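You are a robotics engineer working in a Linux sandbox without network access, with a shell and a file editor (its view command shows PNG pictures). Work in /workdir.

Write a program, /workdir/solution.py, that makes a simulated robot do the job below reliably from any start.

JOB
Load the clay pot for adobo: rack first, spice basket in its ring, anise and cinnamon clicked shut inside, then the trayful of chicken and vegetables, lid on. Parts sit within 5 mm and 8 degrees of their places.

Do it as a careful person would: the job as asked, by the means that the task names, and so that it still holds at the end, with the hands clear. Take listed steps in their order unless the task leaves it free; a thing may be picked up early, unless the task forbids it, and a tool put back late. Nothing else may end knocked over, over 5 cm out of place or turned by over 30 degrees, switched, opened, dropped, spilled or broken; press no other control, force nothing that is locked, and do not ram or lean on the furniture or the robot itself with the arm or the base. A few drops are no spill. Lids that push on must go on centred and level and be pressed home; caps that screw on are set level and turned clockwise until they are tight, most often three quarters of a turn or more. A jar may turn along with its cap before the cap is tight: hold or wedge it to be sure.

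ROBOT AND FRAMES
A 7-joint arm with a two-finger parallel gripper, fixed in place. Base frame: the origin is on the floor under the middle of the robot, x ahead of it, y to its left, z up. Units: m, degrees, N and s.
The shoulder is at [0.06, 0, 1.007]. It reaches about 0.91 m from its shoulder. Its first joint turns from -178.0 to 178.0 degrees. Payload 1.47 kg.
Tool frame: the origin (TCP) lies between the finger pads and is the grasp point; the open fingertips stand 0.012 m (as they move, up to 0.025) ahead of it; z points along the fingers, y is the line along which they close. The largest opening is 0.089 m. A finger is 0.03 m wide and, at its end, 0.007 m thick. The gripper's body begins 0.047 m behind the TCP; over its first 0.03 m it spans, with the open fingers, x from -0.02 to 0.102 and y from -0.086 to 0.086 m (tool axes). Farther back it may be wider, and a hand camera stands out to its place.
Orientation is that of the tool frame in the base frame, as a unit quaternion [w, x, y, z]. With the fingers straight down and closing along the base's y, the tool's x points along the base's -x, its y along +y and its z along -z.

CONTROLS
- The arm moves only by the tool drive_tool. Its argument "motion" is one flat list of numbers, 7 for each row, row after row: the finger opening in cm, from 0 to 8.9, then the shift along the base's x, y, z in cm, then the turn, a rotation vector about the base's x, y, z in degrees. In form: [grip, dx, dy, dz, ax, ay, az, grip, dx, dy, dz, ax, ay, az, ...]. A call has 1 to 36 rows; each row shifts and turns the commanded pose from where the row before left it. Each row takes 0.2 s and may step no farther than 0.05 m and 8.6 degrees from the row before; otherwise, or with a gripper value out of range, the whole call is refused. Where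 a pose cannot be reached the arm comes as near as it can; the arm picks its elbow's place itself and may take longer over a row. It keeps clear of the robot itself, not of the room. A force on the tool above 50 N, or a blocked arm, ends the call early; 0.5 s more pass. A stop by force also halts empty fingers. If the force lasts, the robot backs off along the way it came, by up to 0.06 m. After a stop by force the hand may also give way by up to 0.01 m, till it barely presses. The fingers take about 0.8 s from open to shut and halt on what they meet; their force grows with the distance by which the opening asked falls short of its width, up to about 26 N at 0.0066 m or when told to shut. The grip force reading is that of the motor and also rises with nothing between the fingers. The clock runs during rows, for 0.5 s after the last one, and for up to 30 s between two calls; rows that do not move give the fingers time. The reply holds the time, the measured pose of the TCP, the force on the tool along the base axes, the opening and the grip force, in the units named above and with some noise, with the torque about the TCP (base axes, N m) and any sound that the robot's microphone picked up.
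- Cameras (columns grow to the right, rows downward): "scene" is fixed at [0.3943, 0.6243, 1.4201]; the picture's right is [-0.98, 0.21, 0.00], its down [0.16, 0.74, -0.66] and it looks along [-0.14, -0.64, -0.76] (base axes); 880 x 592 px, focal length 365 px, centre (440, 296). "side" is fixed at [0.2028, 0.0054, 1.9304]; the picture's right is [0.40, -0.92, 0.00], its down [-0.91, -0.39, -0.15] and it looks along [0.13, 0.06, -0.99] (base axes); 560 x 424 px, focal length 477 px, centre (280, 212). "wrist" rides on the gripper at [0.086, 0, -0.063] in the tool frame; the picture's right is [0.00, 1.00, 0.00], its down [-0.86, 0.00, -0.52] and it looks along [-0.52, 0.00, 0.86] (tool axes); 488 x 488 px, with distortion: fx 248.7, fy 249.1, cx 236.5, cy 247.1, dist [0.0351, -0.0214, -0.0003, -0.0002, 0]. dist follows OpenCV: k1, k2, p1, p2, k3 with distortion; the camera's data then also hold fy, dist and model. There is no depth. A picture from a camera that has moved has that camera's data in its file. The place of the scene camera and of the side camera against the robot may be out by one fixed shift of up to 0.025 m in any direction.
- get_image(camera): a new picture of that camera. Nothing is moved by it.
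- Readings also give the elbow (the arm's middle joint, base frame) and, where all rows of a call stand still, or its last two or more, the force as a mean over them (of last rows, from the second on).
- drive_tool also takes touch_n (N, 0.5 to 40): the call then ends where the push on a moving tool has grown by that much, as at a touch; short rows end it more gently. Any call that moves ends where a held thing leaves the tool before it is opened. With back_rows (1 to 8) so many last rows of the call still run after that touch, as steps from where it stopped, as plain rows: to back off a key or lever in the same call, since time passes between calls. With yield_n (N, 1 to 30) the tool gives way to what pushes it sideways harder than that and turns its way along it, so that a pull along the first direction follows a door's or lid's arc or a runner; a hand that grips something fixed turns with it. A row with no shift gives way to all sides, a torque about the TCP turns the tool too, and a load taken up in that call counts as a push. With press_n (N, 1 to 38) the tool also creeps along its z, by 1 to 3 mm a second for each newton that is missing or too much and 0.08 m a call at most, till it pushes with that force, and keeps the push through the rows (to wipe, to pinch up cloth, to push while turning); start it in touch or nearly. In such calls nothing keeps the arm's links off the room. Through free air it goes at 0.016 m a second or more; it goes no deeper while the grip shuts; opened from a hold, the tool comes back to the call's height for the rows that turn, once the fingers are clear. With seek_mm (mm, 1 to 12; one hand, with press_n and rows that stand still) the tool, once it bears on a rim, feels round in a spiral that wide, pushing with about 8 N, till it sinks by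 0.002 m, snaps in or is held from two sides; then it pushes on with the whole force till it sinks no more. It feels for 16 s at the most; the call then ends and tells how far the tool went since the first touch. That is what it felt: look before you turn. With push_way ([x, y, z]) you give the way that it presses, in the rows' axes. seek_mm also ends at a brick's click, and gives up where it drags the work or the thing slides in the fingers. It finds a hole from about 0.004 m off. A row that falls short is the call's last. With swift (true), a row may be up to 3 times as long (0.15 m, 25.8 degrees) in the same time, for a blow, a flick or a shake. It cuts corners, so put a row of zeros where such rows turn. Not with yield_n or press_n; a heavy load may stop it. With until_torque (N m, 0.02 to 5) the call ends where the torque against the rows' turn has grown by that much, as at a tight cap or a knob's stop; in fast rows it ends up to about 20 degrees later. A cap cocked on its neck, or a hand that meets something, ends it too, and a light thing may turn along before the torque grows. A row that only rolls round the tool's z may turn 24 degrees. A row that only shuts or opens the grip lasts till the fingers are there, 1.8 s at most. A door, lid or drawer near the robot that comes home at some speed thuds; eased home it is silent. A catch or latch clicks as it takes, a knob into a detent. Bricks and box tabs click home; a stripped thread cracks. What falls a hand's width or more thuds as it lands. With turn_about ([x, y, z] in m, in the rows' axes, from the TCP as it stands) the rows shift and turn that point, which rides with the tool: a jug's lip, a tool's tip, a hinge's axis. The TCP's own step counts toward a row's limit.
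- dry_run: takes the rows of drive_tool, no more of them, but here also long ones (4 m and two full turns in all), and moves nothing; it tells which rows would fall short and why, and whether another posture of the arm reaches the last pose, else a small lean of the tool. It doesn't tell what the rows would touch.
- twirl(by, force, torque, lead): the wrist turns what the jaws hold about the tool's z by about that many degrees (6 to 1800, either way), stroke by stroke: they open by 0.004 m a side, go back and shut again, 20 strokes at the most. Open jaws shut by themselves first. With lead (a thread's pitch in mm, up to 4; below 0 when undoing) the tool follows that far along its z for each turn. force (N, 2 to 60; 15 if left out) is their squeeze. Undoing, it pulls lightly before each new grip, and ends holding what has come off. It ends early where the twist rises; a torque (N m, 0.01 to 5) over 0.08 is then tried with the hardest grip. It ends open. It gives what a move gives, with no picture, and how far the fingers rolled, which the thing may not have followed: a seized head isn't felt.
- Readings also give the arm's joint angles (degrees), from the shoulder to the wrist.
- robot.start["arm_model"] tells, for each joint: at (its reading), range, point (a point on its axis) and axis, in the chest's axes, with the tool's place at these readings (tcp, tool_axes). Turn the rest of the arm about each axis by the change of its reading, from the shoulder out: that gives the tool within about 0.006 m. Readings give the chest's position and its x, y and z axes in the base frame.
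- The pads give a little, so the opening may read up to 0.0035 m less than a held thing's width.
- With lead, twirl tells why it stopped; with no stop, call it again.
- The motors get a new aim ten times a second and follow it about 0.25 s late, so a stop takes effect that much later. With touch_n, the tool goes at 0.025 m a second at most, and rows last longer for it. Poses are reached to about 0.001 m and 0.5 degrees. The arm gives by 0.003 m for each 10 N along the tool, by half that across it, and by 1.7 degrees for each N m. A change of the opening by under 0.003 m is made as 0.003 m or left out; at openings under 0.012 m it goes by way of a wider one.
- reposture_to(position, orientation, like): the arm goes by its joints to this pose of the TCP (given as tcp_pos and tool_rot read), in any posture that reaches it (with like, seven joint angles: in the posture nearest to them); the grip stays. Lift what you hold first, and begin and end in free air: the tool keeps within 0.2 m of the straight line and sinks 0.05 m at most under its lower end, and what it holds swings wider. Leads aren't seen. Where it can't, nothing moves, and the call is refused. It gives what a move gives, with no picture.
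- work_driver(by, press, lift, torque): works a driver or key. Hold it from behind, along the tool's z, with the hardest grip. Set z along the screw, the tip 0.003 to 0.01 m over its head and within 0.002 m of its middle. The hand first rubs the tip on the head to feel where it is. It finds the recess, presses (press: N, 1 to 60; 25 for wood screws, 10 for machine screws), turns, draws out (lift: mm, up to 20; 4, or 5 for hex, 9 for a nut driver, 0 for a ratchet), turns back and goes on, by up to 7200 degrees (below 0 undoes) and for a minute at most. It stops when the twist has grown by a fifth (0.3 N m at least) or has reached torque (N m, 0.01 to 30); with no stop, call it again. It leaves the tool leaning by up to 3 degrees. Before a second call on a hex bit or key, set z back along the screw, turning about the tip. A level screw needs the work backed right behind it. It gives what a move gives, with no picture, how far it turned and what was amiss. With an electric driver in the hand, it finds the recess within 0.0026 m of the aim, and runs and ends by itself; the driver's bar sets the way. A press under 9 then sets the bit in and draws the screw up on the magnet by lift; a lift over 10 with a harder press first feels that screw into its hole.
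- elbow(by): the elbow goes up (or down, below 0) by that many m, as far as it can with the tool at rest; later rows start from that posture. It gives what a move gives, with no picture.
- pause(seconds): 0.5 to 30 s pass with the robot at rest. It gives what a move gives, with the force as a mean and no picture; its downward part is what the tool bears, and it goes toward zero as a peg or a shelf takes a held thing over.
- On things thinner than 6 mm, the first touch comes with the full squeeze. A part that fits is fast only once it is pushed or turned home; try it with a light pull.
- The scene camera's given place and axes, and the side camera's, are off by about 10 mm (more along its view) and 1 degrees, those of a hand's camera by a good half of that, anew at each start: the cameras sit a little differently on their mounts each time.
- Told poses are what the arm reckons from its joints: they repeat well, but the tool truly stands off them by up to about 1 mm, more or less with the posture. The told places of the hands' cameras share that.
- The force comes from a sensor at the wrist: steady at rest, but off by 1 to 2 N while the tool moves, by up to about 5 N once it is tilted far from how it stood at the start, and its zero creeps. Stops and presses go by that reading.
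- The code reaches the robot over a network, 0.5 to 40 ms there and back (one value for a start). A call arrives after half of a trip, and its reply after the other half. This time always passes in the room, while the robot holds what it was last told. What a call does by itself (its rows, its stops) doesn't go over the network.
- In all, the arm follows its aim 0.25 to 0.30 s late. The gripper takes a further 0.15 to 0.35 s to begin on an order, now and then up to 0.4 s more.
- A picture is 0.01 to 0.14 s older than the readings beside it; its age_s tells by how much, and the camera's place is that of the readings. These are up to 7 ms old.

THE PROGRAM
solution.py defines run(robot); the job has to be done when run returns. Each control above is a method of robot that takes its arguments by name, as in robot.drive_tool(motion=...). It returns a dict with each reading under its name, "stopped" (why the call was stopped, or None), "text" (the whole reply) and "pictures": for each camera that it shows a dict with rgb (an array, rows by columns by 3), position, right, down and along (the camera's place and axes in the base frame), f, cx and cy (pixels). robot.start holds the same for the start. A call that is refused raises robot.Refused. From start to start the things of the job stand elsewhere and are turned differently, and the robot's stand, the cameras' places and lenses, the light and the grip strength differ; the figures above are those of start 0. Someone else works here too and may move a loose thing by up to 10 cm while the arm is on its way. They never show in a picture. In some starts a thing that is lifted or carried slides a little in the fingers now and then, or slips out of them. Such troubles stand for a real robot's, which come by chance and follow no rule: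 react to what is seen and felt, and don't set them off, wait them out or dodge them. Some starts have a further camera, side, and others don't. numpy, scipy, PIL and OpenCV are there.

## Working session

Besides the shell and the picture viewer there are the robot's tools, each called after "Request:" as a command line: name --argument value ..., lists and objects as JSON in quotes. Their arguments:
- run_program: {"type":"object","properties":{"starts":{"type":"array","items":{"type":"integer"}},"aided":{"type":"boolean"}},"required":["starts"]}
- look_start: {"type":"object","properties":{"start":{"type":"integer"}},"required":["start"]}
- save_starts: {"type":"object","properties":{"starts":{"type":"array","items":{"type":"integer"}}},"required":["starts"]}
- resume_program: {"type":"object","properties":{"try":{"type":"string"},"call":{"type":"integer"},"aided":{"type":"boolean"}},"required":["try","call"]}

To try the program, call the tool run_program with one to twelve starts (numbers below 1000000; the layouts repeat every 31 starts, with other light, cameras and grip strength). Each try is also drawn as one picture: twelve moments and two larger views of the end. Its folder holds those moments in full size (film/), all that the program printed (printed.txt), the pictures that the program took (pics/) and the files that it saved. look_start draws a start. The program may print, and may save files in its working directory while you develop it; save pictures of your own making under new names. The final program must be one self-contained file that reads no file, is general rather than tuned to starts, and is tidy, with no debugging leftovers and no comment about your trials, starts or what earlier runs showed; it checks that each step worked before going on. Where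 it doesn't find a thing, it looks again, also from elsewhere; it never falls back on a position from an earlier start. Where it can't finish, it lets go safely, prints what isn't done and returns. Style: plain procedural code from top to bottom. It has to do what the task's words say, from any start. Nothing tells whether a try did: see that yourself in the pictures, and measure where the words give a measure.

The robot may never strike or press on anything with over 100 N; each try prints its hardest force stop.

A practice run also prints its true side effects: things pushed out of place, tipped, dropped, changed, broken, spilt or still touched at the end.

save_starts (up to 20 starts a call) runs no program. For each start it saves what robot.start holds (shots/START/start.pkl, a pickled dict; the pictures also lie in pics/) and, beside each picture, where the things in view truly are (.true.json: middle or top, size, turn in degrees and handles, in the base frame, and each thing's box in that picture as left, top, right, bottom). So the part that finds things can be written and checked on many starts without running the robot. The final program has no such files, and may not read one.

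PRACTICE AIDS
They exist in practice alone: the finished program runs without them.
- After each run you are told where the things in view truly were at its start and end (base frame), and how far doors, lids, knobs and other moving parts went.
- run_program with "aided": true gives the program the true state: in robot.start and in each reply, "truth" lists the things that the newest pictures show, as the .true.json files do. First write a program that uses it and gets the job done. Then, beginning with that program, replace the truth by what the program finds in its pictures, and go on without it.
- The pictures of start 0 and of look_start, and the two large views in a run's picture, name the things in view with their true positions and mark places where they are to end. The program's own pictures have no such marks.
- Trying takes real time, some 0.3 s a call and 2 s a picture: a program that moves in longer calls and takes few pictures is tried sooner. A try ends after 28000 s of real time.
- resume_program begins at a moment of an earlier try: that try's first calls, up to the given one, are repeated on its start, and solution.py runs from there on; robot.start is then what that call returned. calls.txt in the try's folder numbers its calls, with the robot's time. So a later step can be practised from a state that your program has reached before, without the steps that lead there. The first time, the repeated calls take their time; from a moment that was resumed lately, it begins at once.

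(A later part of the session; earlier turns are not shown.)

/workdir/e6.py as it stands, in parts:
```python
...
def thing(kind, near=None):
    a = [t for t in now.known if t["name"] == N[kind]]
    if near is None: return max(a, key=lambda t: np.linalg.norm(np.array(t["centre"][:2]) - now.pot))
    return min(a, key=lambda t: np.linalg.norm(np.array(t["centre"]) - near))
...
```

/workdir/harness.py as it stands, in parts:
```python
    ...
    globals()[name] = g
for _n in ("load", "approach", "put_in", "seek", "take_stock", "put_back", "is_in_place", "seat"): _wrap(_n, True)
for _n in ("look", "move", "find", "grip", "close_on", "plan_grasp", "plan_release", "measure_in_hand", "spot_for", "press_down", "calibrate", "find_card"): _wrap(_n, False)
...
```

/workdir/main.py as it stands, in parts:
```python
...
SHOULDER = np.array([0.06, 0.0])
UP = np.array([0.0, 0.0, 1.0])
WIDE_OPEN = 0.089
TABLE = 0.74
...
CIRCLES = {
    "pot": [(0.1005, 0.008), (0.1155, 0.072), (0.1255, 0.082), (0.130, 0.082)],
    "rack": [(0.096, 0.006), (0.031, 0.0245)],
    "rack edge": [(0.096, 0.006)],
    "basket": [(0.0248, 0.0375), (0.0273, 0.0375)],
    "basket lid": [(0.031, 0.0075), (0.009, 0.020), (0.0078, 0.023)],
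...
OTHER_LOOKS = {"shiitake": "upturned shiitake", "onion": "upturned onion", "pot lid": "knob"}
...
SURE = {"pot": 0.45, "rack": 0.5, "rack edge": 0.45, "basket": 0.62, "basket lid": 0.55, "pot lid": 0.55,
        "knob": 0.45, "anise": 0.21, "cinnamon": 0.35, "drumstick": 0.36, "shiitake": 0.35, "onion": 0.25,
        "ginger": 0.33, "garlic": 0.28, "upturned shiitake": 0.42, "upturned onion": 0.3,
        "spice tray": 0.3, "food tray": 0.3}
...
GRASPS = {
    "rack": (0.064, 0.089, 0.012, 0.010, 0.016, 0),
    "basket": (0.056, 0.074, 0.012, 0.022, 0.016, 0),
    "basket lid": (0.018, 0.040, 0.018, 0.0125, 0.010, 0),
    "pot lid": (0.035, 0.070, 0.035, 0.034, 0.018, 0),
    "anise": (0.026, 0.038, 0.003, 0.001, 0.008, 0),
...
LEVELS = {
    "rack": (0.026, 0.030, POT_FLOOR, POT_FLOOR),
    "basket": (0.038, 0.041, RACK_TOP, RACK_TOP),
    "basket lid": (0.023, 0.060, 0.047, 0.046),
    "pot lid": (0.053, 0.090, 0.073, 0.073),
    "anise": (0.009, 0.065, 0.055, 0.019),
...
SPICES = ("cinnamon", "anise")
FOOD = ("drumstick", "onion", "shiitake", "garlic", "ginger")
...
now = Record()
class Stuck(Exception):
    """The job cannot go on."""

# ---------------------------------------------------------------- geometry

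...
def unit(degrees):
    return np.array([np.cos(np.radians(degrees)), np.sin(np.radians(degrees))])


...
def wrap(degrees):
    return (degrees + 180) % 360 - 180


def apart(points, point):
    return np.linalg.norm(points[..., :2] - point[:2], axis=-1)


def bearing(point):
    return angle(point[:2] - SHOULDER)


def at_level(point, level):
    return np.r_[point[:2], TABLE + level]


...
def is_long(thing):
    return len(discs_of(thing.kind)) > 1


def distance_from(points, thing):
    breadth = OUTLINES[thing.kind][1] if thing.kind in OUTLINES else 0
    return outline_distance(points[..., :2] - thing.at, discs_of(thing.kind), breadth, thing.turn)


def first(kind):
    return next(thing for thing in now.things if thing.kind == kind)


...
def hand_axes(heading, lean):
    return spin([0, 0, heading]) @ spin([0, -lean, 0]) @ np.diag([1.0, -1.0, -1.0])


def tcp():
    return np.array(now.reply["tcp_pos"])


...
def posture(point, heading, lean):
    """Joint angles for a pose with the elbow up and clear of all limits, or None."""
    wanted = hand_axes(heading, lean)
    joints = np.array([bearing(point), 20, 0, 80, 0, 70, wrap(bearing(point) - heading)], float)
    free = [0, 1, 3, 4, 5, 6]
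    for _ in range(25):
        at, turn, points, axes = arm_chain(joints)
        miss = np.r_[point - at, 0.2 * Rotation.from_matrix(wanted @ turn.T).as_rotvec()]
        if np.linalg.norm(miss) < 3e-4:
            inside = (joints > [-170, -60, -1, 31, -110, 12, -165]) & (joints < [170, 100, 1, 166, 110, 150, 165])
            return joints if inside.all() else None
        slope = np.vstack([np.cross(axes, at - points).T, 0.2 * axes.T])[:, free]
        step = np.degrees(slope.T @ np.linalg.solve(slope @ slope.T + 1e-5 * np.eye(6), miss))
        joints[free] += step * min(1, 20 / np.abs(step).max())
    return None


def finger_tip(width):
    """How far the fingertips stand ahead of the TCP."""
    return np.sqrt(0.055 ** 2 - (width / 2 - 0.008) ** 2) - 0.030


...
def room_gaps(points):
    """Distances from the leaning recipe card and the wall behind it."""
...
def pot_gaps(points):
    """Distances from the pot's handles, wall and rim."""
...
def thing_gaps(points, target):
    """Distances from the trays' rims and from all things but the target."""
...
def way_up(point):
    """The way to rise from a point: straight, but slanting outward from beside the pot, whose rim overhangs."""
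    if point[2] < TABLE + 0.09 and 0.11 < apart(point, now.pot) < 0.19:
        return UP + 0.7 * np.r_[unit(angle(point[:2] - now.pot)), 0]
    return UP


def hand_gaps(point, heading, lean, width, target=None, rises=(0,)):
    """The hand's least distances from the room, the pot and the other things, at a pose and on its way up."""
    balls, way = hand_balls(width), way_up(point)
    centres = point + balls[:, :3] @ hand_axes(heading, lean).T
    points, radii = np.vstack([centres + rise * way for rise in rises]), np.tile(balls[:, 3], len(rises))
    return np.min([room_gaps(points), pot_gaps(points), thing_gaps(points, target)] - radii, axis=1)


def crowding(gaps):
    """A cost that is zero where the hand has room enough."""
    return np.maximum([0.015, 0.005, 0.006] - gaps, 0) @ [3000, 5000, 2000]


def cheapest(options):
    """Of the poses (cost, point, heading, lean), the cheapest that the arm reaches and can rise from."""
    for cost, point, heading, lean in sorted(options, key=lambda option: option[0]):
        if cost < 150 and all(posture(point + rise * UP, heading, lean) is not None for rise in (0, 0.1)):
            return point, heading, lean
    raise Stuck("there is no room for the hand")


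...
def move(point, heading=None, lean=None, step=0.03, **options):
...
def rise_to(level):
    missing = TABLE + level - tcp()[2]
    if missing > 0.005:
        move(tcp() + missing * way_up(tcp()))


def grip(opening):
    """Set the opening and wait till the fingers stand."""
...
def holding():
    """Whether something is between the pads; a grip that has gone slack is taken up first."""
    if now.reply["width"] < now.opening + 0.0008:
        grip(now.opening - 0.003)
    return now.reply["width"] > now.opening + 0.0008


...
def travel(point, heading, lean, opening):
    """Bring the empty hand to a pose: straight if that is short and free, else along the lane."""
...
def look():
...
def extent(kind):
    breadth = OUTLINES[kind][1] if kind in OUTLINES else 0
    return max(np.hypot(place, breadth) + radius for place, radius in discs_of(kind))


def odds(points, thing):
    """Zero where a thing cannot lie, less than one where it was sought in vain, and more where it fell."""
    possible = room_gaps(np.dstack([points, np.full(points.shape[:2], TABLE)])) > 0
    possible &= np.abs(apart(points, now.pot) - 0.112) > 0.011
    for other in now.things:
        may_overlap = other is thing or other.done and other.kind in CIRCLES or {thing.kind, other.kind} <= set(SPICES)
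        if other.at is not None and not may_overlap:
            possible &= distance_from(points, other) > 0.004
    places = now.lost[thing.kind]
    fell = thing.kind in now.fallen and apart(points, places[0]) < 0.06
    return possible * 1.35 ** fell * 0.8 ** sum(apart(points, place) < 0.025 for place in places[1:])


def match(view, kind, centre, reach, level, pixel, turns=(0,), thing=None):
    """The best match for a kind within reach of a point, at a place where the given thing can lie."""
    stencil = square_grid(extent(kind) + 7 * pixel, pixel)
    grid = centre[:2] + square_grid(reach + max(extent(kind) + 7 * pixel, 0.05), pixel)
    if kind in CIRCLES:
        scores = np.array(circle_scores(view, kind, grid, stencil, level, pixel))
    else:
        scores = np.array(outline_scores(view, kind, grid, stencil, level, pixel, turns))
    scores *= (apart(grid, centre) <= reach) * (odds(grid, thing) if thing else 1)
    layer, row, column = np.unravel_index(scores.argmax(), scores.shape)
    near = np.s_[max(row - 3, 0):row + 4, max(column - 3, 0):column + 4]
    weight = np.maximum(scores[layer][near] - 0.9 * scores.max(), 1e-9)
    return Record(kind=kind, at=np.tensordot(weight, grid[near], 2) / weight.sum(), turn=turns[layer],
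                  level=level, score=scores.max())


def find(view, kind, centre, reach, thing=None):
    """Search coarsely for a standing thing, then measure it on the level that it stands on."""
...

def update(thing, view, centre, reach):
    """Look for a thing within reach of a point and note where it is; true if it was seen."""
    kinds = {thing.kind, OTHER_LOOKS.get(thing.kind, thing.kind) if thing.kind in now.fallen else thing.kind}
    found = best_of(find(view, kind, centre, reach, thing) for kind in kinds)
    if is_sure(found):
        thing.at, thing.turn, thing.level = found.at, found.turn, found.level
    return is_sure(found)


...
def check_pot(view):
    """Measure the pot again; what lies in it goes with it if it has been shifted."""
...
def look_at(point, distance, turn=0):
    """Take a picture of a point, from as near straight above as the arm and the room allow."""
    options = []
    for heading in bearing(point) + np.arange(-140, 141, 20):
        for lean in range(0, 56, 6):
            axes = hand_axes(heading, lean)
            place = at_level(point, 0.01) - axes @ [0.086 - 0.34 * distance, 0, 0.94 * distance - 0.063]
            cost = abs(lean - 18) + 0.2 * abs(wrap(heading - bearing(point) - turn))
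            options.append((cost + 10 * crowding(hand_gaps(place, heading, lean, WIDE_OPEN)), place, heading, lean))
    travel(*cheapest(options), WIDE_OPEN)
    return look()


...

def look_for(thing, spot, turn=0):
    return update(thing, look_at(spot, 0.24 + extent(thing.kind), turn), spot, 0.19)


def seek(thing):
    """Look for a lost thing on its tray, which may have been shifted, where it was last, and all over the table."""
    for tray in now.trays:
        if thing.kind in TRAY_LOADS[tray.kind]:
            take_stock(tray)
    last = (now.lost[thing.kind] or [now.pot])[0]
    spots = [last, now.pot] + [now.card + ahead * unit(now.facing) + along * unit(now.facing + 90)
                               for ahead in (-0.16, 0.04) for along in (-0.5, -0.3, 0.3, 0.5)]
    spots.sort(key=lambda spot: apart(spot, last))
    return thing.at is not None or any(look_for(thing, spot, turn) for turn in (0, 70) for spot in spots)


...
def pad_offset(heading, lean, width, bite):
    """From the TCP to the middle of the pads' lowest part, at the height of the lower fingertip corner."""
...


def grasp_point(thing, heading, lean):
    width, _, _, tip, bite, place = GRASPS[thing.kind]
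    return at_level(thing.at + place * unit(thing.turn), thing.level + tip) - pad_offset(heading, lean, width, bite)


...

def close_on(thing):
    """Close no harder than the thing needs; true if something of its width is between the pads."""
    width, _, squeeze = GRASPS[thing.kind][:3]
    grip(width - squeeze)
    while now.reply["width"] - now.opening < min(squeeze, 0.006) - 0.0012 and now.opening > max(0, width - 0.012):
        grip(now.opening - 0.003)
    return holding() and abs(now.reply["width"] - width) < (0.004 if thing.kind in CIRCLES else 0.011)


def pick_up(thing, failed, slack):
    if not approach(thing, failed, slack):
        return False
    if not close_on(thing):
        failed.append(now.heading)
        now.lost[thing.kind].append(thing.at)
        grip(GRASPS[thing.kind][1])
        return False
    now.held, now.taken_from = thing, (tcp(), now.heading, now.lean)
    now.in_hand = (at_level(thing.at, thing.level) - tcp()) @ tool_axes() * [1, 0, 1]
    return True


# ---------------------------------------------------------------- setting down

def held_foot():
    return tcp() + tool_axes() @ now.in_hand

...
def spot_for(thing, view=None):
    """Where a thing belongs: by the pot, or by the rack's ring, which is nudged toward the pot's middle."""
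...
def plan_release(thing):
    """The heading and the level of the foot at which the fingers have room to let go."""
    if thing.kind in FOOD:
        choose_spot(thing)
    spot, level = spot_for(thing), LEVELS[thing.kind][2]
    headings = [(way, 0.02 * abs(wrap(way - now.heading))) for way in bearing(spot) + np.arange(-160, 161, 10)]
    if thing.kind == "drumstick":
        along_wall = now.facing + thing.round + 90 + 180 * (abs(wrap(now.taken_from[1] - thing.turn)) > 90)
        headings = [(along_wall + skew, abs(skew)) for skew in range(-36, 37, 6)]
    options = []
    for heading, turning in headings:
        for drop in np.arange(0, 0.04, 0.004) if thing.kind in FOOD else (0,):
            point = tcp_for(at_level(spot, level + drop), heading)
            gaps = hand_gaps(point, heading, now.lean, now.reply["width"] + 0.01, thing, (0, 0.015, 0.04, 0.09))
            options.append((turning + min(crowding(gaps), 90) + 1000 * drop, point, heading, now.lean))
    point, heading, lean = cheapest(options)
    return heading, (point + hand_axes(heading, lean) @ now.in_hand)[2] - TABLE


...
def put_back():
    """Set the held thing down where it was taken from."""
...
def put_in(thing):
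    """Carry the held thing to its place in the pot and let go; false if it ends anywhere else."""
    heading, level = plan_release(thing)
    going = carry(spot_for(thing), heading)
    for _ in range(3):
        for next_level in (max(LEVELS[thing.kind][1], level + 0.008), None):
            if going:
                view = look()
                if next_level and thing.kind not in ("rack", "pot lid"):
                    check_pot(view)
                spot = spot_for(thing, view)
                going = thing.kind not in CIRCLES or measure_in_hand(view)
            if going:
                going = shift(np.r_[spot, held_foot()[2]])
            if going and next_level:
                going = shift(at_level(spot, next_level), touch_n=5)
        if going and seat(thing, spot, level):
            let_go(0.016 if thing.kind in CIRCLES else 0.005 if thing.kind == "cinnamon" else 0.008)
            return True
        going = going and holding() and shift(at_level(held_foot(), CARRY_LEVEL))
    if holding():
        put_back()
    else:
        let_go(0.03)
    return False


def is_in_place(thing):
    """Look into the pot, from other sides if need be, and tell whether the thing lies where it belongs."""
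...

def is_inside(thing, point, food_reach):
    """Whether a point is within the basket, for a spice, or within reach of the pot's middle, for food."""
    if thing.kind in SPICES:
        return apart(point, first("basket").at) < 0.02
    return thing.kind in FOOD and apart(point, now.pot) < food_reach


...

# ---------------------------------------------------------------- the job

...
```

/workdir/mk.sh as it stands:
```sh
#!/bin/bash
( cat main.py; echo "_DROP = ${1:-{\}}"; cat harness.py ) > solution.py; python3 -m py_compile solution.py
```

Request:
run_program --starts '[6,7,8,9]' --aided true

```text
start 6: the program ran to its end; ended at 1840 s after 1118 calls; force stops 0; side effects: none; picture: runs/024_start6/film.png
truly, at the start (base frame, m): clay pot middle [0.411, -0.027, 0.781], turned -91.0 degrees; braising rack middle [0.644, -0.465, 0.753], turned 88.0 degrees; spice basket middle [0.626, 0.259, 0.763], turned 90.0 degrees; clay pot lid middle [0.38, -0.448, 0.767], turned 9.0 degrees; large star anise middle [0.587, 0.421, 0.748], turned -80.0 degrees; thick cinnamon quill middle [0.661, 0.42, 0.749], turned 89.0 degrees; plump drumstick middle [0.366, 0.222, 0.762], turned -40.0 degrees; plump drumstick middle [0.375, 0.295, 0.762], turned -33.0 degrees; large shiitake cap middle [0.338, 0.363, 0.755], turned -93.0 degrees; large shiitake cap middle [0.364, 0.427, 0.755], turned -23.0 degrees; small garlic head middle [0.412, 0.359, 0.763], turned -93.0 degrees; ginger chunk middle [0.473, 0.256, 0.753], turned -64.0 degrees; red onion half middle [0.463, 0.411, 0.756], turned -63.0 degrees; spice basket lid middle [0.625, 0.349, 0.755], turned 90.0 degrees; yellow tray middle [0.398, 0.32, 0.747], turned -93.0 degrees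; leaflet middle [0.647, -0.035, 0.873], turned -90.0 degrees
truly, at the end (base frame, m): clay pot middle [0.411, -0.026, 0.781], turned -92.0 degrees; braising rack middle [0.412, -0.026, 0.761], turned 92.0 degrees; spice basket middle [0.412, -0.027, 0.774], turned 95.0 degrees; clay pot lid middle [0.413, -0.027, 0.839], turned 9.0 degrees; large star anise middle [0.412, -0.024, 0.763], turned -74.0 degrees; thick cinnamon quill middle [0.414, -0.025, 0.773], turned -129.0 degrees; plump drumstick middle [0.466, 0.017, 0.774], turned -174.0 degrees; plump drumstick middle [0.421, 0.016, 0.776], turned 52.0 degrees; large shiitake cap middle [0.457, -0.08, 0.766], turned -158.0 degrees; large shiitake cap middle [0.378, 0.37, 0.755], turned -15.0 degrees; small garlic head middle [0.321, -0.007, 0.77], turned 27.0 degrees; ginger chunk middle [0.433, 0.218, 0.753], turned -38.0 degrees; red onion half middle [0.383, 0.066, 0.777], turned -141.0 degrees; spice basket lid middle [0.412, -0.027, 0.798], turned 89.0 degrees; leaflet middle [0.647, -0.035, 0.873], turned -90.0 degrees; yellow tray middle [0.398, 0.32, 0.747], turned -93.0 degrees

start 7: the program ran to its end; ended at 1040 s after 642 calls; force stops 0; side effects: none; picture: runs/024_start7/film.png
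truly, at the start (base frame, m): clay pot middle [0.415, -0.085, 0.781], turned -90.0 degrees; braising rack middle [0.644, -0.502, 0.753], turned 87.0 degrees; spice basket middle [0.639, 0.201, 0.763], turned 86.0 degrees; clay pot lid middle [0.371, -0.46, 0.767], turned 104.0 degrees; large star anise middle [0.613, 0.366, 0.748], turned -84.0 degrees; thick cinnamon quill middle [0.686, 0.359, 0.749], turned 84.0 degrees; plump drumstick middle [0.362, 0.174, 0.762], turned -34.0 degrees; plump drumstick middle [0.364, 0.247, 0.762], turned -27.0 degrees; large shiitake cap middle [0.322, 0.311, 0.755], turned -88.0 degrees; large shiitake cap middle [0.341, 0.378, 0.755], turned -18.0 degrees; small garlic head middle [0.396, 0.314, 0.763], turned -88.0 degrees; ginger chunk middle [0.466, 0.217, 0.753], turned -59.0 degrees; red onion half middle [0.441, 0.371, 0.756], turned -58.0 degrees; spice basket lid middle [0.645, 0.29, 0.755], turned 86.0 degrees; yellow tray middle [0.385, 0.274, 0.747], turned -88.0 degrees; white tray middle [0.644, 0.277, 0.747], turned -94.0 degrees
truly, at the end (base frame, m): clay pot middle [0.415, -0.085, 0.781], turned -90.0 degrees; braising rack middle [0.414, -0.086, 0.761], turned 84.0 degrees; spice basket middle [0.414, -0.086, 0.774], turned 84.0 degrees; clay pot lid middle [0.414, -0.083, 0.839], turned 107.0 degrees; large star anise middle [0.416, -0.084, 0.763], turned -63.0 degrees; thick cinnamon quill middle [0.415, -0.085, 0.773], turned 53.0 degrees; plump drumstick middle [0.369, -0.032, 0.789], turned 128.0 degrees; plump drumstick middle [0.382, 0.08, 0.758], turned 3.0 degrees; large shiitake cap middle [0.462, -0.14, 0.766], turned -79.0 degrees; large shiitake cap middle [0.358, 0.042, 0.758], turned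 5.0 degrees; small garlic head middle [0.418, -0.15, 0.774], turned -75.0 degrees; ginger chunk middle [0.45, -0.025, 0.764], turned -61.0 degrees; red onion half middle [0.405, -0.018, 0.767], turned -39.0 degrees; spice basket lid middle [0.414, -0.086, 0.798], turned 85.0 degrees; leaflet middle [0.649, -0.094, 0.873], turned -90.0 degrees; yellow tray middle [0.385, 0.274, 0.747], turned -88.0 degrees
The shiitake left the hand over its place and shows nowhere else, so it is taken to be in.

start 8: the program ran to its end; ended at 1058 s after 657 calls; force stops 0; side effects: none; picture: runs/024_start8/film.png
truly, at the start (base frame, m): clay pot middle [0.398, -0.099, 0.781], turned -91.0 degrees; braising rack middle [0.647, -0.524, 0.753], turned 88.0 degrees; spice basket middle [0.606, 0.208, 0.763], turned 81.0 degrees; clay pot lid middle [0.399, -0.403, 0.767], turned 93.0 degrees; large star anise middle [0.594, 0.375, 0.748], turned -89.0 degrees; thick cinnamon quill middle [0.667, 0.362, 0.749], turned 79.0 degrees; plump drumstick middle [0.352, 0.198, 0.762], turned -36.0 degrees; plump drumstick middle [0.357, 0.271, 0.762], turned -29.0 degrees; large shiitake cap middle [0.317, 0.337, 0.755], turned -90.0 degrees; large shiitake cap middle [0.338, 0.402, 0.755], turned -20.0 degrees; small garlic head middle [0.39, 0.337, 0.763], turned -90.0 degrees; ginger chunk middle [0.457, 0.238, 0.753], turned -61.0 degrees; red onion half middle [0.438, 0.392, 0.756], turned -60.0 degrees; spice basket lid middle [0.62, 0.297, 0.755], turned 81.0 degrees; yellow tray middle [0.379, 0.297, 0.747], turned -90.0 degrees; leaflet middle [0.647, -0.085, 0.873], turned -90.0 degrees
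truly, at the end (base frame, m): clay pot middle [0.398, -0.099, 0.781], turned -91.0 degrees; braising rack middle [0.4, -0.099, 0.761], turned 73.0 degrees; spice basket middle [0.401, -0.098, 0.774], turned 79.0 degrees; clay pot lid middle [0.398, -0.098, 0.839], turned 97.0 degrees; large star anise middle [0.399, -0.097, 0.763], turned -88.0 degrees; thick cinnamon quill middle [0.4, -0.094, 0.773], turned -92.0 degrees; plump drumstick middle [0.47, -0.112, 0.774], turned -174.0 degrees; plump drumstick middle [0.373, -0.058, 0.79], turned 88.0 degrees; large shiitake cap middle [0.444, -0.158, 0.766], turned -88.0 degrees; large shiitake cap middle [0.366, 0.175, 0.755], turned -23.0 degrees; small garlic head middle [0.411, -0.171, 0.77], turned -90.0 degrees; ginger chunk middle [0.435, 0.134, 0.749], turned -156.0 degrees; red onion half middle [0.411, -0.032, 0.767], turned -5.0 degrees; spice basket lid middle [0.401, -0.098, 0.798], turned 72.0 degrees; leaflet middle [0.647, -0.085, 0.873], turned -90.0 degrees; yellow tray middle [0.38, 0.296, 0.747], turned -89.0 degrees

start 9: the program ran to its end; ended at 1105 s after 684 calls; force stops 0; side effects: none; picture: runs/024_start9/film.png
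truly, at the start (base frame, m): clay pot middle [0.408, -0.159, 0.781], turned -88.0 degrees; braising rack middle [0.642, -0.545, 0.753], turned 90.0 degrees; spice basket middle [0.608, 0.153, 0.763], turned 91.0 degrees; clay pot lid middle [0.398, -0.507, 0.767], turned 94.0 degrees; large star anise middle [0.568, 0.316, 0.748], turned -79.0 degrees; thick cinnamon quill middle [0.642, 0.315, 0.749], turned 89.0 degrees; plump drumstick middle [0.356, 0.083, 0.762], turned -40.0 degrees; plump drumstick middle [0.365, 0.156, 0.762], turned -33.0 degrees; large shiitake cap middle [0.329, 0.224, 0.755], turned -93.0 degrees; large shiitake cap middle [0.354, 0.288, 0.755], turned -23.0 degrees; small garlic head middle [0.403, 0.22, 0.763], turned -93.0 degrees; ginger chunk middle [0.463, 0.116, 0.753], turned -64.0 degrees; red onion half middle [0.454, 0.272, 0.756], turned -63.0 degrees; spice basket lid middle [0.607, 0.243, 0.755], turned 91.0 degrees; leaflet middle [0.647, -0.135, 0.873], turned -90.0 degrees; yellow tray middle [0.388, 0.18, 0.747], turned -93.0 degrees
truly, at the end (base frame, m): clay pot middle [0.408, -0.159, 0.781], turned -88.0 degrees; braising rack middle [0.409, -0.16, 0.761], turned 70.0 degrees; spice basket middle [0.408, -0.161, 0.774], turned 89.0 degrees; clay pot lid middle [0.408, -0.159, 0.839], turned 95.0 degrees; large star anise middle [0.41, -0.16, 0.763], turned -68.0 degrees; thick cinnamon quill middle [0.406, -0.159, 0.773], turned -46.0 degrees; plump drumstick middle [0.378, -0.098, 0.784], turned 156.0 degrees; plump drumstick middle [0.444, -0.118, 0.773], turned 75.0 degrees; large shiitake cap middle [0.453, -0.211, 0.766], turned -152.0 degrees; large shiitake cap middle [0.422, 0.018, 0.751], turned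 -11.0 degrees; small garlic head middle [0.422, -0.239, 0.774], turned -105.0 degrees; ginger chunk middle [0.469, 0.048, 0.758], turned -118.0 degrees; red onion half middle [0.343, -0.157, 0.767], turned -47.0 degrees; spice basket lid middle [0.408, -0.161, 0.798], turned 91.0 degrees; leaflet middle [0.647, -0.135, 0.873], turned -90.0 degrees; yellow tray middle [0.389, 0.18, 0.747], turned -93.0 degrees
The shiitake left the hand over its place and shows nowhere else, so it is taken to be in.
```

```bash
cd /workdir && grep -H OUTCOME runs/024_*/notes.txt | sed 's/runs.024_//; s/.notes.txt:OUTCOME//; s/ views / v/' | tr -d "'" | cut -c1-210
```

```text
start6 drumstick ok 46s v35-39 [366,222,762/t86/r253, 375,295,762/t86/r324, 436,31,791/t125/r63]
start6 drumstick ok 50s v39-43 [436,31,791/t125/r63, 375,295,762/t86/r324, 465,16,774/t86/r69, 419,17,775/t95/r45]
start6 shiitake ok 104s v43-54 [338,363,755/t0/r397, 364,427,755/t0/r457, 378,372,763/t44/r401, 458,-81,766/t0/r71]
start6 shiitake there is no room for the hand 59s v54-64 [458,-81,766/t0/r71, 378,372,763/t44/r401]
start6 onion ok 44s v64-68 [463,411,756/t0/r441, 378,64,778/t74/r97]
start6 ginger the ginger could not be put in 1148s v68-163 [473,256,753/t90/r289, 439,217,753/t90/r245, 435,217,753/t90/r245]
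start6 garlic ok 52s v163-169 [413,359,763/t0/r386, 419,357,763/t0/r384, 321,-8,770/t132/r92]
start7 cinnamon ok 95s v25-34 [686,359,749/t90/r521, 625,360,749/t90/r493, 415,-85,773/t90/r1]
start7 drumstick there is no room for the hand 46s v39-43 [362,174,762/t86/r264, 364,247,762/t86/r336, 382,80,758/t86/r168]
start7 drumstick ok 44s v43-47 [362,174,762/t86/r264, 382,80,758/t86/r168, 363,-28,795/t134/r76]
start7 shiitake ok 120s v47-59 [341,378,755/t0/r470, 341,285,761/t31/r378, 461,-140,766/t0/r71, 335,285,755/t0/r379]
start7 shiitake ok 193s v59-85 [461,-140,766/t0/r73, 335,285,755/t0/r378, 358,42,758/t42/r139]
start7 onion ok 85s v85-94 [441,371,756/t0/r458, 433,301,756/t0/r388, 405,-18,767/t0/r69]
start7 ginger ok 80s v94-103 [466,217,753/t90/r308, 497,67,749/t88/r175, 450,-25,764/t88/r71]
start7 garlic ok 85s v103-112 [391,314,763/t0/r399, 403,170,763/t0/r254, 418,-150,774/t0/r66]
start8 drumstick ok 46s v35-39 [352,198,762/t86/r301, 357,271,762/t86/r373, 470,-112,774/t86/r72]
start8 drumstick ok 50s v39-43 [470,-112,774/t86/r72, 357,271,762/t86/r373, 377,-57,790/t125/r48]
start8 shiitake ok 107s v43-55 [317,337,755/t0/r444, 338,402,755/t0/r505, 367,176,755/t0/r277, 444,-158,766/t0/r74]
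start8 shiitake there is no room for the hand 189s v55-86 [444,-158,766/t0/r74, 367,176,755/t0/r277]
start8 onion ok 83s v86-95 [438,392,756/t0/r494, 432,280,756/t0/r381, 411,-32,767/t0/r69]
start8 ginger there is no room for the hand 172s v95-121 [457,237,753/t90/r342, 435,134,749/t90/r237]
start8 garlic ok 86s v121-130 [392,336,763/t0/r436, 462,222,759/t131/r328, 411,-171,770/t131/r72]
start9 anise ok 86s v20-29 [568,316,748/t0/r500, 423,78,748/t0/r236, 408,-159,763/t0/r1]
start9 drumstick ok 47s v39-43 [356,83,762/t86/r247, 365,156,762/t86/r317, 444,-118,773/t86/r55]
start9 drumstick ok 58s v43-49 [356,83,762/t86/r247, 444,-118,773/t86/r55, 377,-98,784/t111/r67]
start9 shiitake ok 106s v49-60 [329,224,755/t0/r390, 354,288,755/t0/r449, 421,20,753/t130/r179, 452,-212,766/t0/r71]
start9 onion ok 129s v98-113 [454,272,756/t0/r433, 358,18,752/t167/r183, 343,-157,767/t165/r64]
start9 ginger there is no room for the hand 60s v113-118 [464,116,753/t90/r280, 469,48,758/t102/r215]
start9 garlic ok 50s v118-122 [403,219,763/t0/r378, 422,-239,774/t0/r82]
```

```bash
cd /workdir && cat > seg.sh <<'EOF'
#!/bin/bash
# seg.sh run n : the n-th LOAD block, key lines only
awk -v n=$2 '/^LOAD/{c++} c==n' runs/$1/notes.txt | grep -E "^LOAD|plan_grasp|STOPPED|close_on|SEEK|STOP |put_in|0.015 <|OUTCOME|0.19 <" | sed -E 's/ +/ /g; s/\{.*\}//; s/ w [0-9.]+ \[.*\] [0-9.]+//; s/=> plan_grasp <[^>]*> \([^)]*\)/plan/; s/find view/v/; s/ dz .*//' | cut -c1-110 | head -${3:-30} | tr '\n' ';'; echo; echo
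EOF
chmod +x seg.sh; ./seg.sh 024_start6 9 22; ./seg.sh 024_start6 11 30; ./seg.sh 024_start7 6; ./seg.sh 024_start8 9 24;  ./seg.sh 024_start8 11 24; ./seg.sh 024_start9 11
```

```text
LOAD <shiitake None>; SEEK <shiitake None>; plan ([0.3816 0.3718 0.7696],-0.8582,0); v55 0.015 <upturned shiitake [0.381 0.3669] s0.05> err [ 3. -5.1]; v55 0.015 <shiitake [0.3766 0.3694] s0.28> err [-1.4 -2.6]; SEEK <shiitake None>; v57 0.19 <upturned shiitake [0.2788 0.2569] s0.17> err [ -99.2 -115.1]; v57 0.19 <shiitake [0.383 0.3721] s0.34> err [5. 0.1]; v58 0.19 <upturned shiitake [0.5779 0.1973] s0.26> err [ 199.9 -174.7]; v58 0.19 <shiitake [0.4181 0.1106] s0.32> err [-39.9 191.6]; v59 0.19 <upturned shiitake [0.3624 0.4865] s0.21> err [-15.6 114.5]; v59 0.19 <shiitake [0.3821 0.3665] s0.35> err [ 4.1 -5.5]; v60 0.19 <upturned shiitake [0.6831 0.1967] s0.28> err [ 305.1 -175.3]; v60 0.19 <shiitake [0.7243 0.1943] s0.26> err [266.3 275.3]; v61 0.19 <upturned shiitake [0.719 0.5431] s0.29> err [341. 171.1]; v61 0.19 <shiitake [0.7234 0.3546] s0.18> err [345.4 -17.4]; v62 0.19 <upturned shiitake [ 0.5006 -0.1894] s0.19> err [ 42.6 -108.4]; v62 0.19 <shiitake [0.4594 0.1529] s0.12> err [ 81.4 -219.1]; v63 0.19 <upturned shiitake [ 0.4981 -0.2307] s0.17> err [ 40.1 -149.7]; v63 0.19 <shiitake [ 0.4254 -0.1623] s0.38> err [-32.6 -81.3];OUTCOME shiitake there is no room for the hand 59s views 54-64 ['458,-81,766/t0/r71', '378,372,763/t44/r401'];

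LOAD <ginger [0.4721 0.257 ] 95>; plan ([0.4721 0.257 0.7708],87,0); v68 0.015 <ginger [0.4718 0.2557] 100 s0.50> err [-1.2 -0.3]; v69 0.015 <ginger [0.4732 0.2551] 95 s0.55> err [ 0.2 -0.9]; => close_on <ginger [0.4732 0.2551] 95> True; STOP INJECTED DROP at [0.4512, 0.1441, 0.8706]; move [0.4508 0.0116 0.8702] 161.6 0 off [ 0.4 132.5 0.4] F [0.3, 0.8, 0.1] STOPPED; => put_in False; v71 0.19 <ginger [0.441 0.2159] 104 s0.58> err [ 2. -1.1]; plan ([0.441 0.2159 0.7708],104,0); v72 0.015 <ginger [0.4381 0.216 ] 115 s0.46> err [-0.9 -1. ]; v73 0.015 <ginger [0.4394 0.2158] 103 s0.46> err [ 0.4 -1.2]; => close_on <ginger [0.4394 0.2158] 103> True; move [0.4696 0.0126 0.8076] 161.6 0  off [-0.3 0.9 11.8] F [0.0, 0.6, 0.8] STOPPED; move [0.4386 0.216 0.7566] 104 0  off [ 0. -0.8 14.6] F [0.0, 0.8, 0.7] STOPPED; => put_in False; v76 0.19 <ginger [0.4391 0.2158] 107 s0.73> err [ 0.1 -0.2]; plan ([0.4391 0.2158 0.7708],107,0); v77 0.015 <ginger [0.4375 0.213 ] 107 s0.63> err [-1.5 -3. ]; v78 0.015 <ginger [0.4385 0.2149] 107 s0.63> err [-0.5 -1.1]; => close_on <ginger [0.4385 0.2149] 107> True; move [0.4708 0.0123 0.8076] 161.6 0  off [ 0.1 0.2 11.5] F [0.2, 1.1, 0.4] STOPPED; move [0.4387 0.2153 0.7566] 107 0  off [-0.1 0.4 14.9] F [0.0, 0.9, 0.9] STOPPED; => put_in False; v81 0.19 <ginger [0.4396 0.2167] 107 s0.65> err [0.6 0.7]; plan ([0.4396 0.2167 0.7708],107,0); v82 0.015 <ginger [0.4371 0.2145] 119 s0.63> err [-1.9 -1.5]; v83 0.015 <ginger [0.4385 0.2155] 108 s0.61> err [-0.5 -0.5]; => close_on <ginger [0.4385 0.2155] 108> True; move [0.4706 0.0126 0.807 ] 161.6 0  off [ 0.8 0.1 12.1] F [0.2, 1.4, 0.2] STOPPED;

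LOAD <drumstick [0.3636 0.2454] 7>; plan ([0.3338 0.2417 0.7729],7,0); v39 0.015 <drumstick [0.3662 0.2462] 8 s0.65> err [ 2.2 -0.8]; v40 0.015 <drumstick [0.3661 0.2465] 8 s0.54> err [ 2.1 -0.5]; => close_on <drumstick [0.3661 0.2465] 8> True; STOP INJECTED DROP at [0.4085, 0.0176, 0.8724]; move [ 0.4489 -0.1083 0.8723] 98 0 off [-4.040e+01 1.259e+02 1.000e-01] F [-0.4, 0.0, 0.1] STOPPED; => put_in False; v42 0.19 <drumstick [0.3815 0.0794] 39 s0.66> err [-0.5 -0.6];OUTCOME drumstick there is no room for the hand 46s views 39-43 ['362,174,762/t86/r264', '364,247,762/t86/r336;

LOAD <shiitake [0.3674 0.1771]>; plan ([0.3674 0.1771 0.7696],-0.05951,0); v55 0.015 <shiitake [0.3666 0.1772] s0.32> err [-0.4 1.2]; v55 0.015 <upturned shiitake [0.3688 0.1778] s0.04> err [1.8 1.8]; SEEK <shiitake None>; v57 0.19 <shiitake [0.3677 0.1761] s0.33> err [0.7 0.1]; v57 0.19 <upturned shiitake [0.3965 0.125 ] s0.19> err [ 29.5 -51. ]; v58 0.19 <shiitake [0.3676 0.1771] s0.32> err [0.6 1.1]; v58 0.19 <upturned shiitake [0.3658 0.0571] s0.17> err [ -1.2 -118.9]; v59 0.19 <shiitake [0.4568 0.0846] s0.16> err [ 89.8 -91.4]; v59 0.19 <upturned shiitake [0.5204 0.0433] s0.19> err [ 153.4 -132.7]; v60 0.19 <shiitake [0.7243 0.1465] s0.27> err [357.3 -29.5]; v60 0.19 <upturned shiitake [0.5946 0.1481] s0.18> err [227.6 -27.9]; v61 0.19 <shiitake [0.4305 0.4966] s0.16> err [ 63.5 320.6]; v61 0.19 <upturned shiitake [0.4526 0.4607] s0.23> err [ 85.6 284.7]; v62 0.19 <shiitake [0.7263 0.35 ] s0.23> err [359.3 174. ]; v62 0.19 <upturned shiitake [0.6606 0.4172] s0.27> err [293.6 241.2]; v63 0.19 <shiitake [ 0.3964 -0.2365] s0.23> err [-47.6 -78.5]; v63 0.19 <upturned shiitake [ 0.4894 -0.5029] s0.27> err [ 45.4 -344.9]; v64 0.19 <shiitake [ 0.7222 -0.3177] s0.22> err [ 278.2 -159.7]; v64 0.19 <upturned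 shiitake [ 0.6558 -0.32 ] s0.20> err [ 211.8 -162. ]; v65 0.19 <shiitake [ 0.4897 -0.6691] s0.13> err [ 45.7 -511.1]; v65 0.19 <upturned shiitake [ 0.5211 -0.6668] s0.27> err [ 77.1 -508.8]; v66 0.19 <shiitake [ 0.7194 -0.6683] s0.17> err [ 275.4 -510.3];

LOAD <ginger [0.4571 0.2378] 97>; plan ([0.4571 0.2378 0.7708],97,0); v95 0.015 <ginger [0.4557 0.2364] 103 s0.47> err [-1.3 -0.6]; v96 0.015 <ginger [0.4563 0.2369] 100 s0.47> err [-0.7 -0.1]; => close_on <ginger [0.4563 0.2369] 100> True; STOP INJECTED DROP at [0.4012, 0.1166, 0.8711]; move [ 0.3358 -0.0682 0.8707] -163.9 0 off [ 65.4 184.8 0.4] F [-0.3, 0.0, -0.2] STOPPED; => put_in False; v98 0.19 <ginger [0.4357 0.1336] s0.78> err [ 0.7 -0.4]; plan ([0.4357 0.1336 0.7668],0,0); v99 0.015 <ginger [0.4357 0.1327] s0.72> err [ 0.7 -1.3]; v100 0.015 <ginger [0.4352 0.1327] 2 s0.58> err [ 0.2 -1.3]; move [0.4352 0.1327 0.7668]  off [ 0.5 0.4 12.1] F [-0.8, 0.1, 0.8] STOPPED; plan ([0.4352 0.1327 0.7668],18,0); v101 0.015 <ginger [0.4359 0.1329] 2 s0.81> err [ 0.9 -1.1]; v102 0.015 <ginger [0.4354 0.1331] 2 s0.66> err [ 0.4 -0.9]; move [0.4354 0.1331 0.7668]  off [ 0.7 -0.1 11.9] F [-1.1, -0.6, 2.1] STOPPED; plan ([0.4354 0.1331 0.7668],-14,0); v103 0.015 <ginger [0.4346 0.1326] 2 s0.65> err [-0.4 -1.4]; v104 0.015 <ginger [0.4347 0.1326] 1 s0.52> err [-0.3 -1.4]; move [0.4347 0.1326 0.7668]  off [-0.4 -0.3 12.4] F [-0.7, -0.2, 0.8] STOPPED; plan ([0.4347 0.1326 0.7668],-23,0); v105 0.015 <ginger [0.4351 0.133 ] 2 s0.70> err [ 0.1 -1. ]; v106 0.015 <ginger [0.4351 0.1326] 2 s0.42> err [ 0.1 -1.4];

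LOAD <ginger [0.4618 0.1172] 94>; plan ([0.4618 0.1172 0.7708],94,0); v113 0.015 <ginger [0.4621 0.1161] 98 s0.56> err [-1.9 0.1]; v114 0.015 <ginger [0.4625 0.1156] 96 s0.57> err [-1.5 -0.4]; => close_on <ginger [0.4625 0.1156] 96> True; STOP INJECTED DROP at [0.4421, 0.0046, 0.8695]; move [ 0.4457 -0.1393 0.8698] -178.5 0 off [ -3.6 143.9 -0.3] F [0.4, -0.2, 1.2] STOPPED; => put_in False; v116 0.19 <ginger [0.4164 0.0177] 163 s0.57> err [-52.6 -30.3]; plan ([0.4121 0.0215 0.771 ],319,30); v117 0.015 <ginger [0.4169 0.0125] s0.58> err [-52.1 -35.5];OUTCOME ginger there is no room for the hand 60s views 113-118 ['464,116,753/t90/r280', '469,48,758/t102/r215';
```

```bash
cd /workdir && cp main.py main_v6.py && python3 - <<'EOF'
s=open('main.py').read()
def rep(a,b,n=1):
    global s
    assert s.count(a)==n,(a,s.count(a))
    s=s.replace(a,b)
def between(a,b,new):
    global s
    i=s.index(a); j=s.index(b,i); s=s[:i]+new+s[j:]

rep('''the cheapest that the arm reaches and can rise from."""''','''the cheapest that the arm reaches and can rise from, or None."""''')
rep('''    raise Stuck("there is no room for the hand")
''','''    return None
''')
between('def odds(','def match(','''def odds(points, thing):
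    """Zero where a thing cannot lie, less than one where it was sought in vain, and more near where it fell."""
    flat = np.c_[points.reshape(-1, 2), np.full(points.size // 2, TABLE)]
    possible = (room_gaps(flat) > 0.015) & (pot_gaps(flat + 0.06 * UP) > 0) & (pot_gaps(flat + 0.02 * UP) > 0.002)
    for other in now.things:
        may_overlap = other is thing or other.done and other.kind in CIRCLES or {thing.kind, other.kind} <= set(SPICES)
        if other.at is not None and not may_overlap:
            possible &= distance_from(flat, other) > 0.004
    places = now.lost[thing.kind]
    weight = 0.8 ** sum(apart(flat, place) < 0.025 for place in places[1:])
    if thing.kind in now.fallen:
        weight = weight * (1 + 0.4 * np.exp(-(apart(flat, places[0]) / 0.15) ** 2))
    return (possible * weight).reshape(points.shape[:2])


''')
between('def update(','# ------','''def update(thing, view, centre, reach, lenient=False):
    """Look for a thing within reach of a point and note where it is; true if it was seen."""
    kinds = {thing.kind, OTHER_LOOKS.get(thing.kind, thing.kind) if thing.kind in now.fallen else thing.kind}
    found = max((find(view, kind, centre, reach, thing) for kind in kinds), key=lambda f: f.score / SURE[f.kind])
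    seen = found.score >= SURE[found.kind] * (0.7 if lenient and thing.kind not in CIRCLES else 1)
    if seen:
        thing.at, thing.turn, thing.level = found.at, found.turn, found.level
    return seen


def lose(thing):
    now.lost[thing.kind].append(thing.at)
    thing.at = None


''')
rep('''    travel(*cheapest(options), WIDE_OPEN)
    return look()
''','''    pose = cheapest(options)
    if pose:
        travel(*pose, WIDE_OPEN)
    return look()
''')
rep('''def look_for(thing, spot, turn=0):
    return update(thing, look_at(spot, 0.24 + extent(thing.kind), turn), spot, 0.19)
''','''def look_for(thing, spot, again):
    """Look round a spot; a second look comes from another side and makes do with a poorer match."""
    return update(thing, look_at(spot, 0.24 + extent(thing.kind), 70 * again), spot, 0.19, lenient=again)
''')
rep('''any(look_for(thing, spot, turn) for turn in (0, 70) for spot in spots)
''','''any(look_for(thing, spot, again) for again in (False, True) for spot in spots)


def follow(thing, point):
    """Look for a thing that has fallen or been dragged near a point."""
    now.fallen.add(thing.kind)
    now.lost[thing.kind], thing.at = [point], None
    check_pot(look_at(now.pot, 0.33))
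    if not look_for(thing, point, False):
        look_for(thing, point, True)
''')
between('def grasp_point(','def close_on(','''def grasp_point(thing, grasp, heading, lean):
    width, _, _, tip, bite, place = grasp
    return at_level(thing.at + place * unit(thing.turn), thing.level + tip) - pad_offset(heading, lean, width, bite)


def plan_grasp(thing, grasp, failed=()):
    """The pose for a grasp, across a long thing, or None; headings that have failed are shunned."""
    if is_long(thing) and grasp[0]:
        headings = [(thing.turn + way + skew, 0.04 * skew ** 2) for way in (0, 180) for skew in range(-24, 25, 8)]
    else:
        headings = [(bearing(thing.at) + turn, 0) for turn in range(-150, 151, 10)]
    options = []
    for heading, cost in headings:
        cost += 0.02 * abs(wrap(heading - (now.heading if apart(tcp(), thing.at) < 0.1 else bearing(thing.at))))
        cost += sum(max(0, 30 - abs(wrap(2 * (heading - bad)) / 2)) for bad in failed)
        for lean in range(0, 52, 3):
            point = grasp_point(thing, grasp, heading, lean)
            wrist = point - 0.247 * hand_axes(heading, lean)[:, 2]
            gaps = hand_gaps(point, heading, lean, grasp[1], thing, (0, 0.015, 0.03, 0.045, 0.065, 0.09))
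            if apart(wrist, SHOULDER) < 0.73 and min(gaps[:2]) > 0:
                options.append((cost + lean + crowding(gaps), point, heading, lean))
    return cheapest(options)


def drag_clear(thing):
    """Draw a thing that the fingers cannot get round toward open ground, with the shut fingertips on its top."""
    def room(way):
        path = np.array([at_level(thing.at + length * unit(way), thing.level) for length in (0.012, 0.024, 0.04)])
        gaps = [room_gaps(path), apart(path, now.pot) - 0.16, thing_gaps(path, thing)]
        return np.minimum(gaps, 0.05).sum()

    pose = plan_grasp(thing, (0, 0, 0, LEVELS[thing.kind][0], 0.003, 0))
    if pose is None:
        return lose(thing)
    point, heading, lean = pose
    pull = 0.04 * unit(max(range(0, 360, 15), key=room))
    travel(point + 0.08 * way_up(point), heading, lean, 0)
    if move(point + 0.015 * UP, step=0.004, touch_n=4):
        move(point - 0.015 * UP, step=0.002, touch_n=2)
    move(tcp() + np.r_[pull, 0], step=0.004, touch_n=6)
    rise_to(0.12)
    follow(thing, thing.at + pull)


def approach(thing, pose, failed, slack):
    """Bring the open fingers round a thing, looking on the way; false if it has moved or they touch down early."""
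    width, opening = GRASPS[thing.kind][:2]
    point, heading, lean = pose
    planned, turn, way = thing.at, thing.turn, way_up(point)
    travel(point + 0.10 * way, heading, lean, opening)
    for rise in (0.04, 0):
        if not update(thing, look(), thing.at, 0.015, lenient=True):
            failed.append(heading)
            lose(thing)
            return False
        if apart(thing.at, planned) > slack or is_long(thing) and abs(wrap(2 * (thing.turn - turn))) > 24:
            return False
        point, unloaded = grasp_point(thing, GRASPS[thing.kind], heading, lean), now.reply["force"][2]
        free = move(point + rise * way, step=0.004, touch_n=6 if rise else 4)
        if tcp()[2] - point[2] - rise > min(slack - 0.005, 0.6 * LEVELS[thing.kind][0]):
            failed.append(heading)
            return False
    push = now.reply["force"][2] - unloaded
    if push > 1 or not free:
        # The fingertips come forward as they close, and would drag what they stand on.
        move(tcp() + (0.0003 * push + finger_tip(width) - finger_tip(opening)) * UP)
    return True


''')
between('def pick_up(','    now.held, now.taken_from','''def pick_up(thing, failed, slack):
    """Make one attempt to take hold of a thing; where the fingers find no room, make some for the next."""
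    pose = plan_grasp(thing, GRASPS[thing.kind], failed)
    if thing.kind not in CIRCLES and (pose is None or len(failed) > 1):
        failed.clear()
        drag_clear(thing)
        return False
    if pose is None:
        raise Stuck(f"there is no room for the hand at the {thing.kind}")
    if not approach(thing, pose, failed, slack):
        return False
    if not close_on(thing):
        failed.append(now.heading)
        lose(thing)
        grip(GRASPS[thing.kind][1])
        return False
''')
rep('''    point, heading, lean = cheapest(options)
    return heading,''','''    pose = cheapest(options)
    if pose is None:
        raise Stuck("the pot is out of reach")
    point, heading, lean = pose
    return heading,''')
between('def is_inside(','# ---------------------------------------------------------------- the job','''def is_inside(thing, point):
    """Whether a point is within the basket, for a spice, or within the pot, for food."""
    if thing.kind in SPICES:
        return apart(point, first("basket").at) < 0.02
    return thing.kind in FOOD and apart(point, now.pot) < 0.101


def load(thing):
    """Do one step of the card, and do it again if the thing does not end in its place."""
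    failed, released = [], False
    for attempt in range(20):
        if thing.at is None and not seek(thing):
            break
        if is_inside(thing, thing.at):
            return
        if pick_up(thing, failed, 0.008 + 0.004 * attempt):
            released = put_in(thing)
            if released and is_in_place(thing):
                return
            failed, thing.round = [], thing.round + 50 * is_inside(thing, now.blocked_at)
            follow(thing, thing.at)
    if not (released and thing.at is None and thing.kind not in CIRCLES):
        raise Stuck(f"the {thing.kind} " + ("was not found" if thing.at is None else "could not be put in"))
    print(f"The {thing.kind} was set down in its place, where it cannot be made out, and shows nowhere else.")
    thing.at, thing.level = spot_for(thing), LEVELS[thing.kind][3]


''')
rep('''            failed, thing.round = [], thing.round + 50 * is_inside(thing, now.blocked_at)
''','''            failed.clear()
''')
rep('''    if holding():
        put_back()
    else:''','''    if holding():
        # Something is in the way, so a piece of food is given another place.
        thing.round += 50
        put_back()
    else:''')
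open('main.py','w').write(s)
h=open('harness.py').read()
h=h.replace('"is_in_place", "seat"): _wrap','"is_in_place", "seat", "drag_clear"): _wrap')
open('harness.py','w').write(h)
EOF
./mk.sh '{"onion":1,"anise":0.5,"cinnamon":0.7,"drumstick":0.6,"shiitake":0.6,"garlic":1,"ginger":1}'; awk 'length>120{print FILENAME": "FNR}' main.py; sed -i 's/|plan_grasp|/|DRAG|plan_grasp|/' seg.sh
```

```text
(no output)
```

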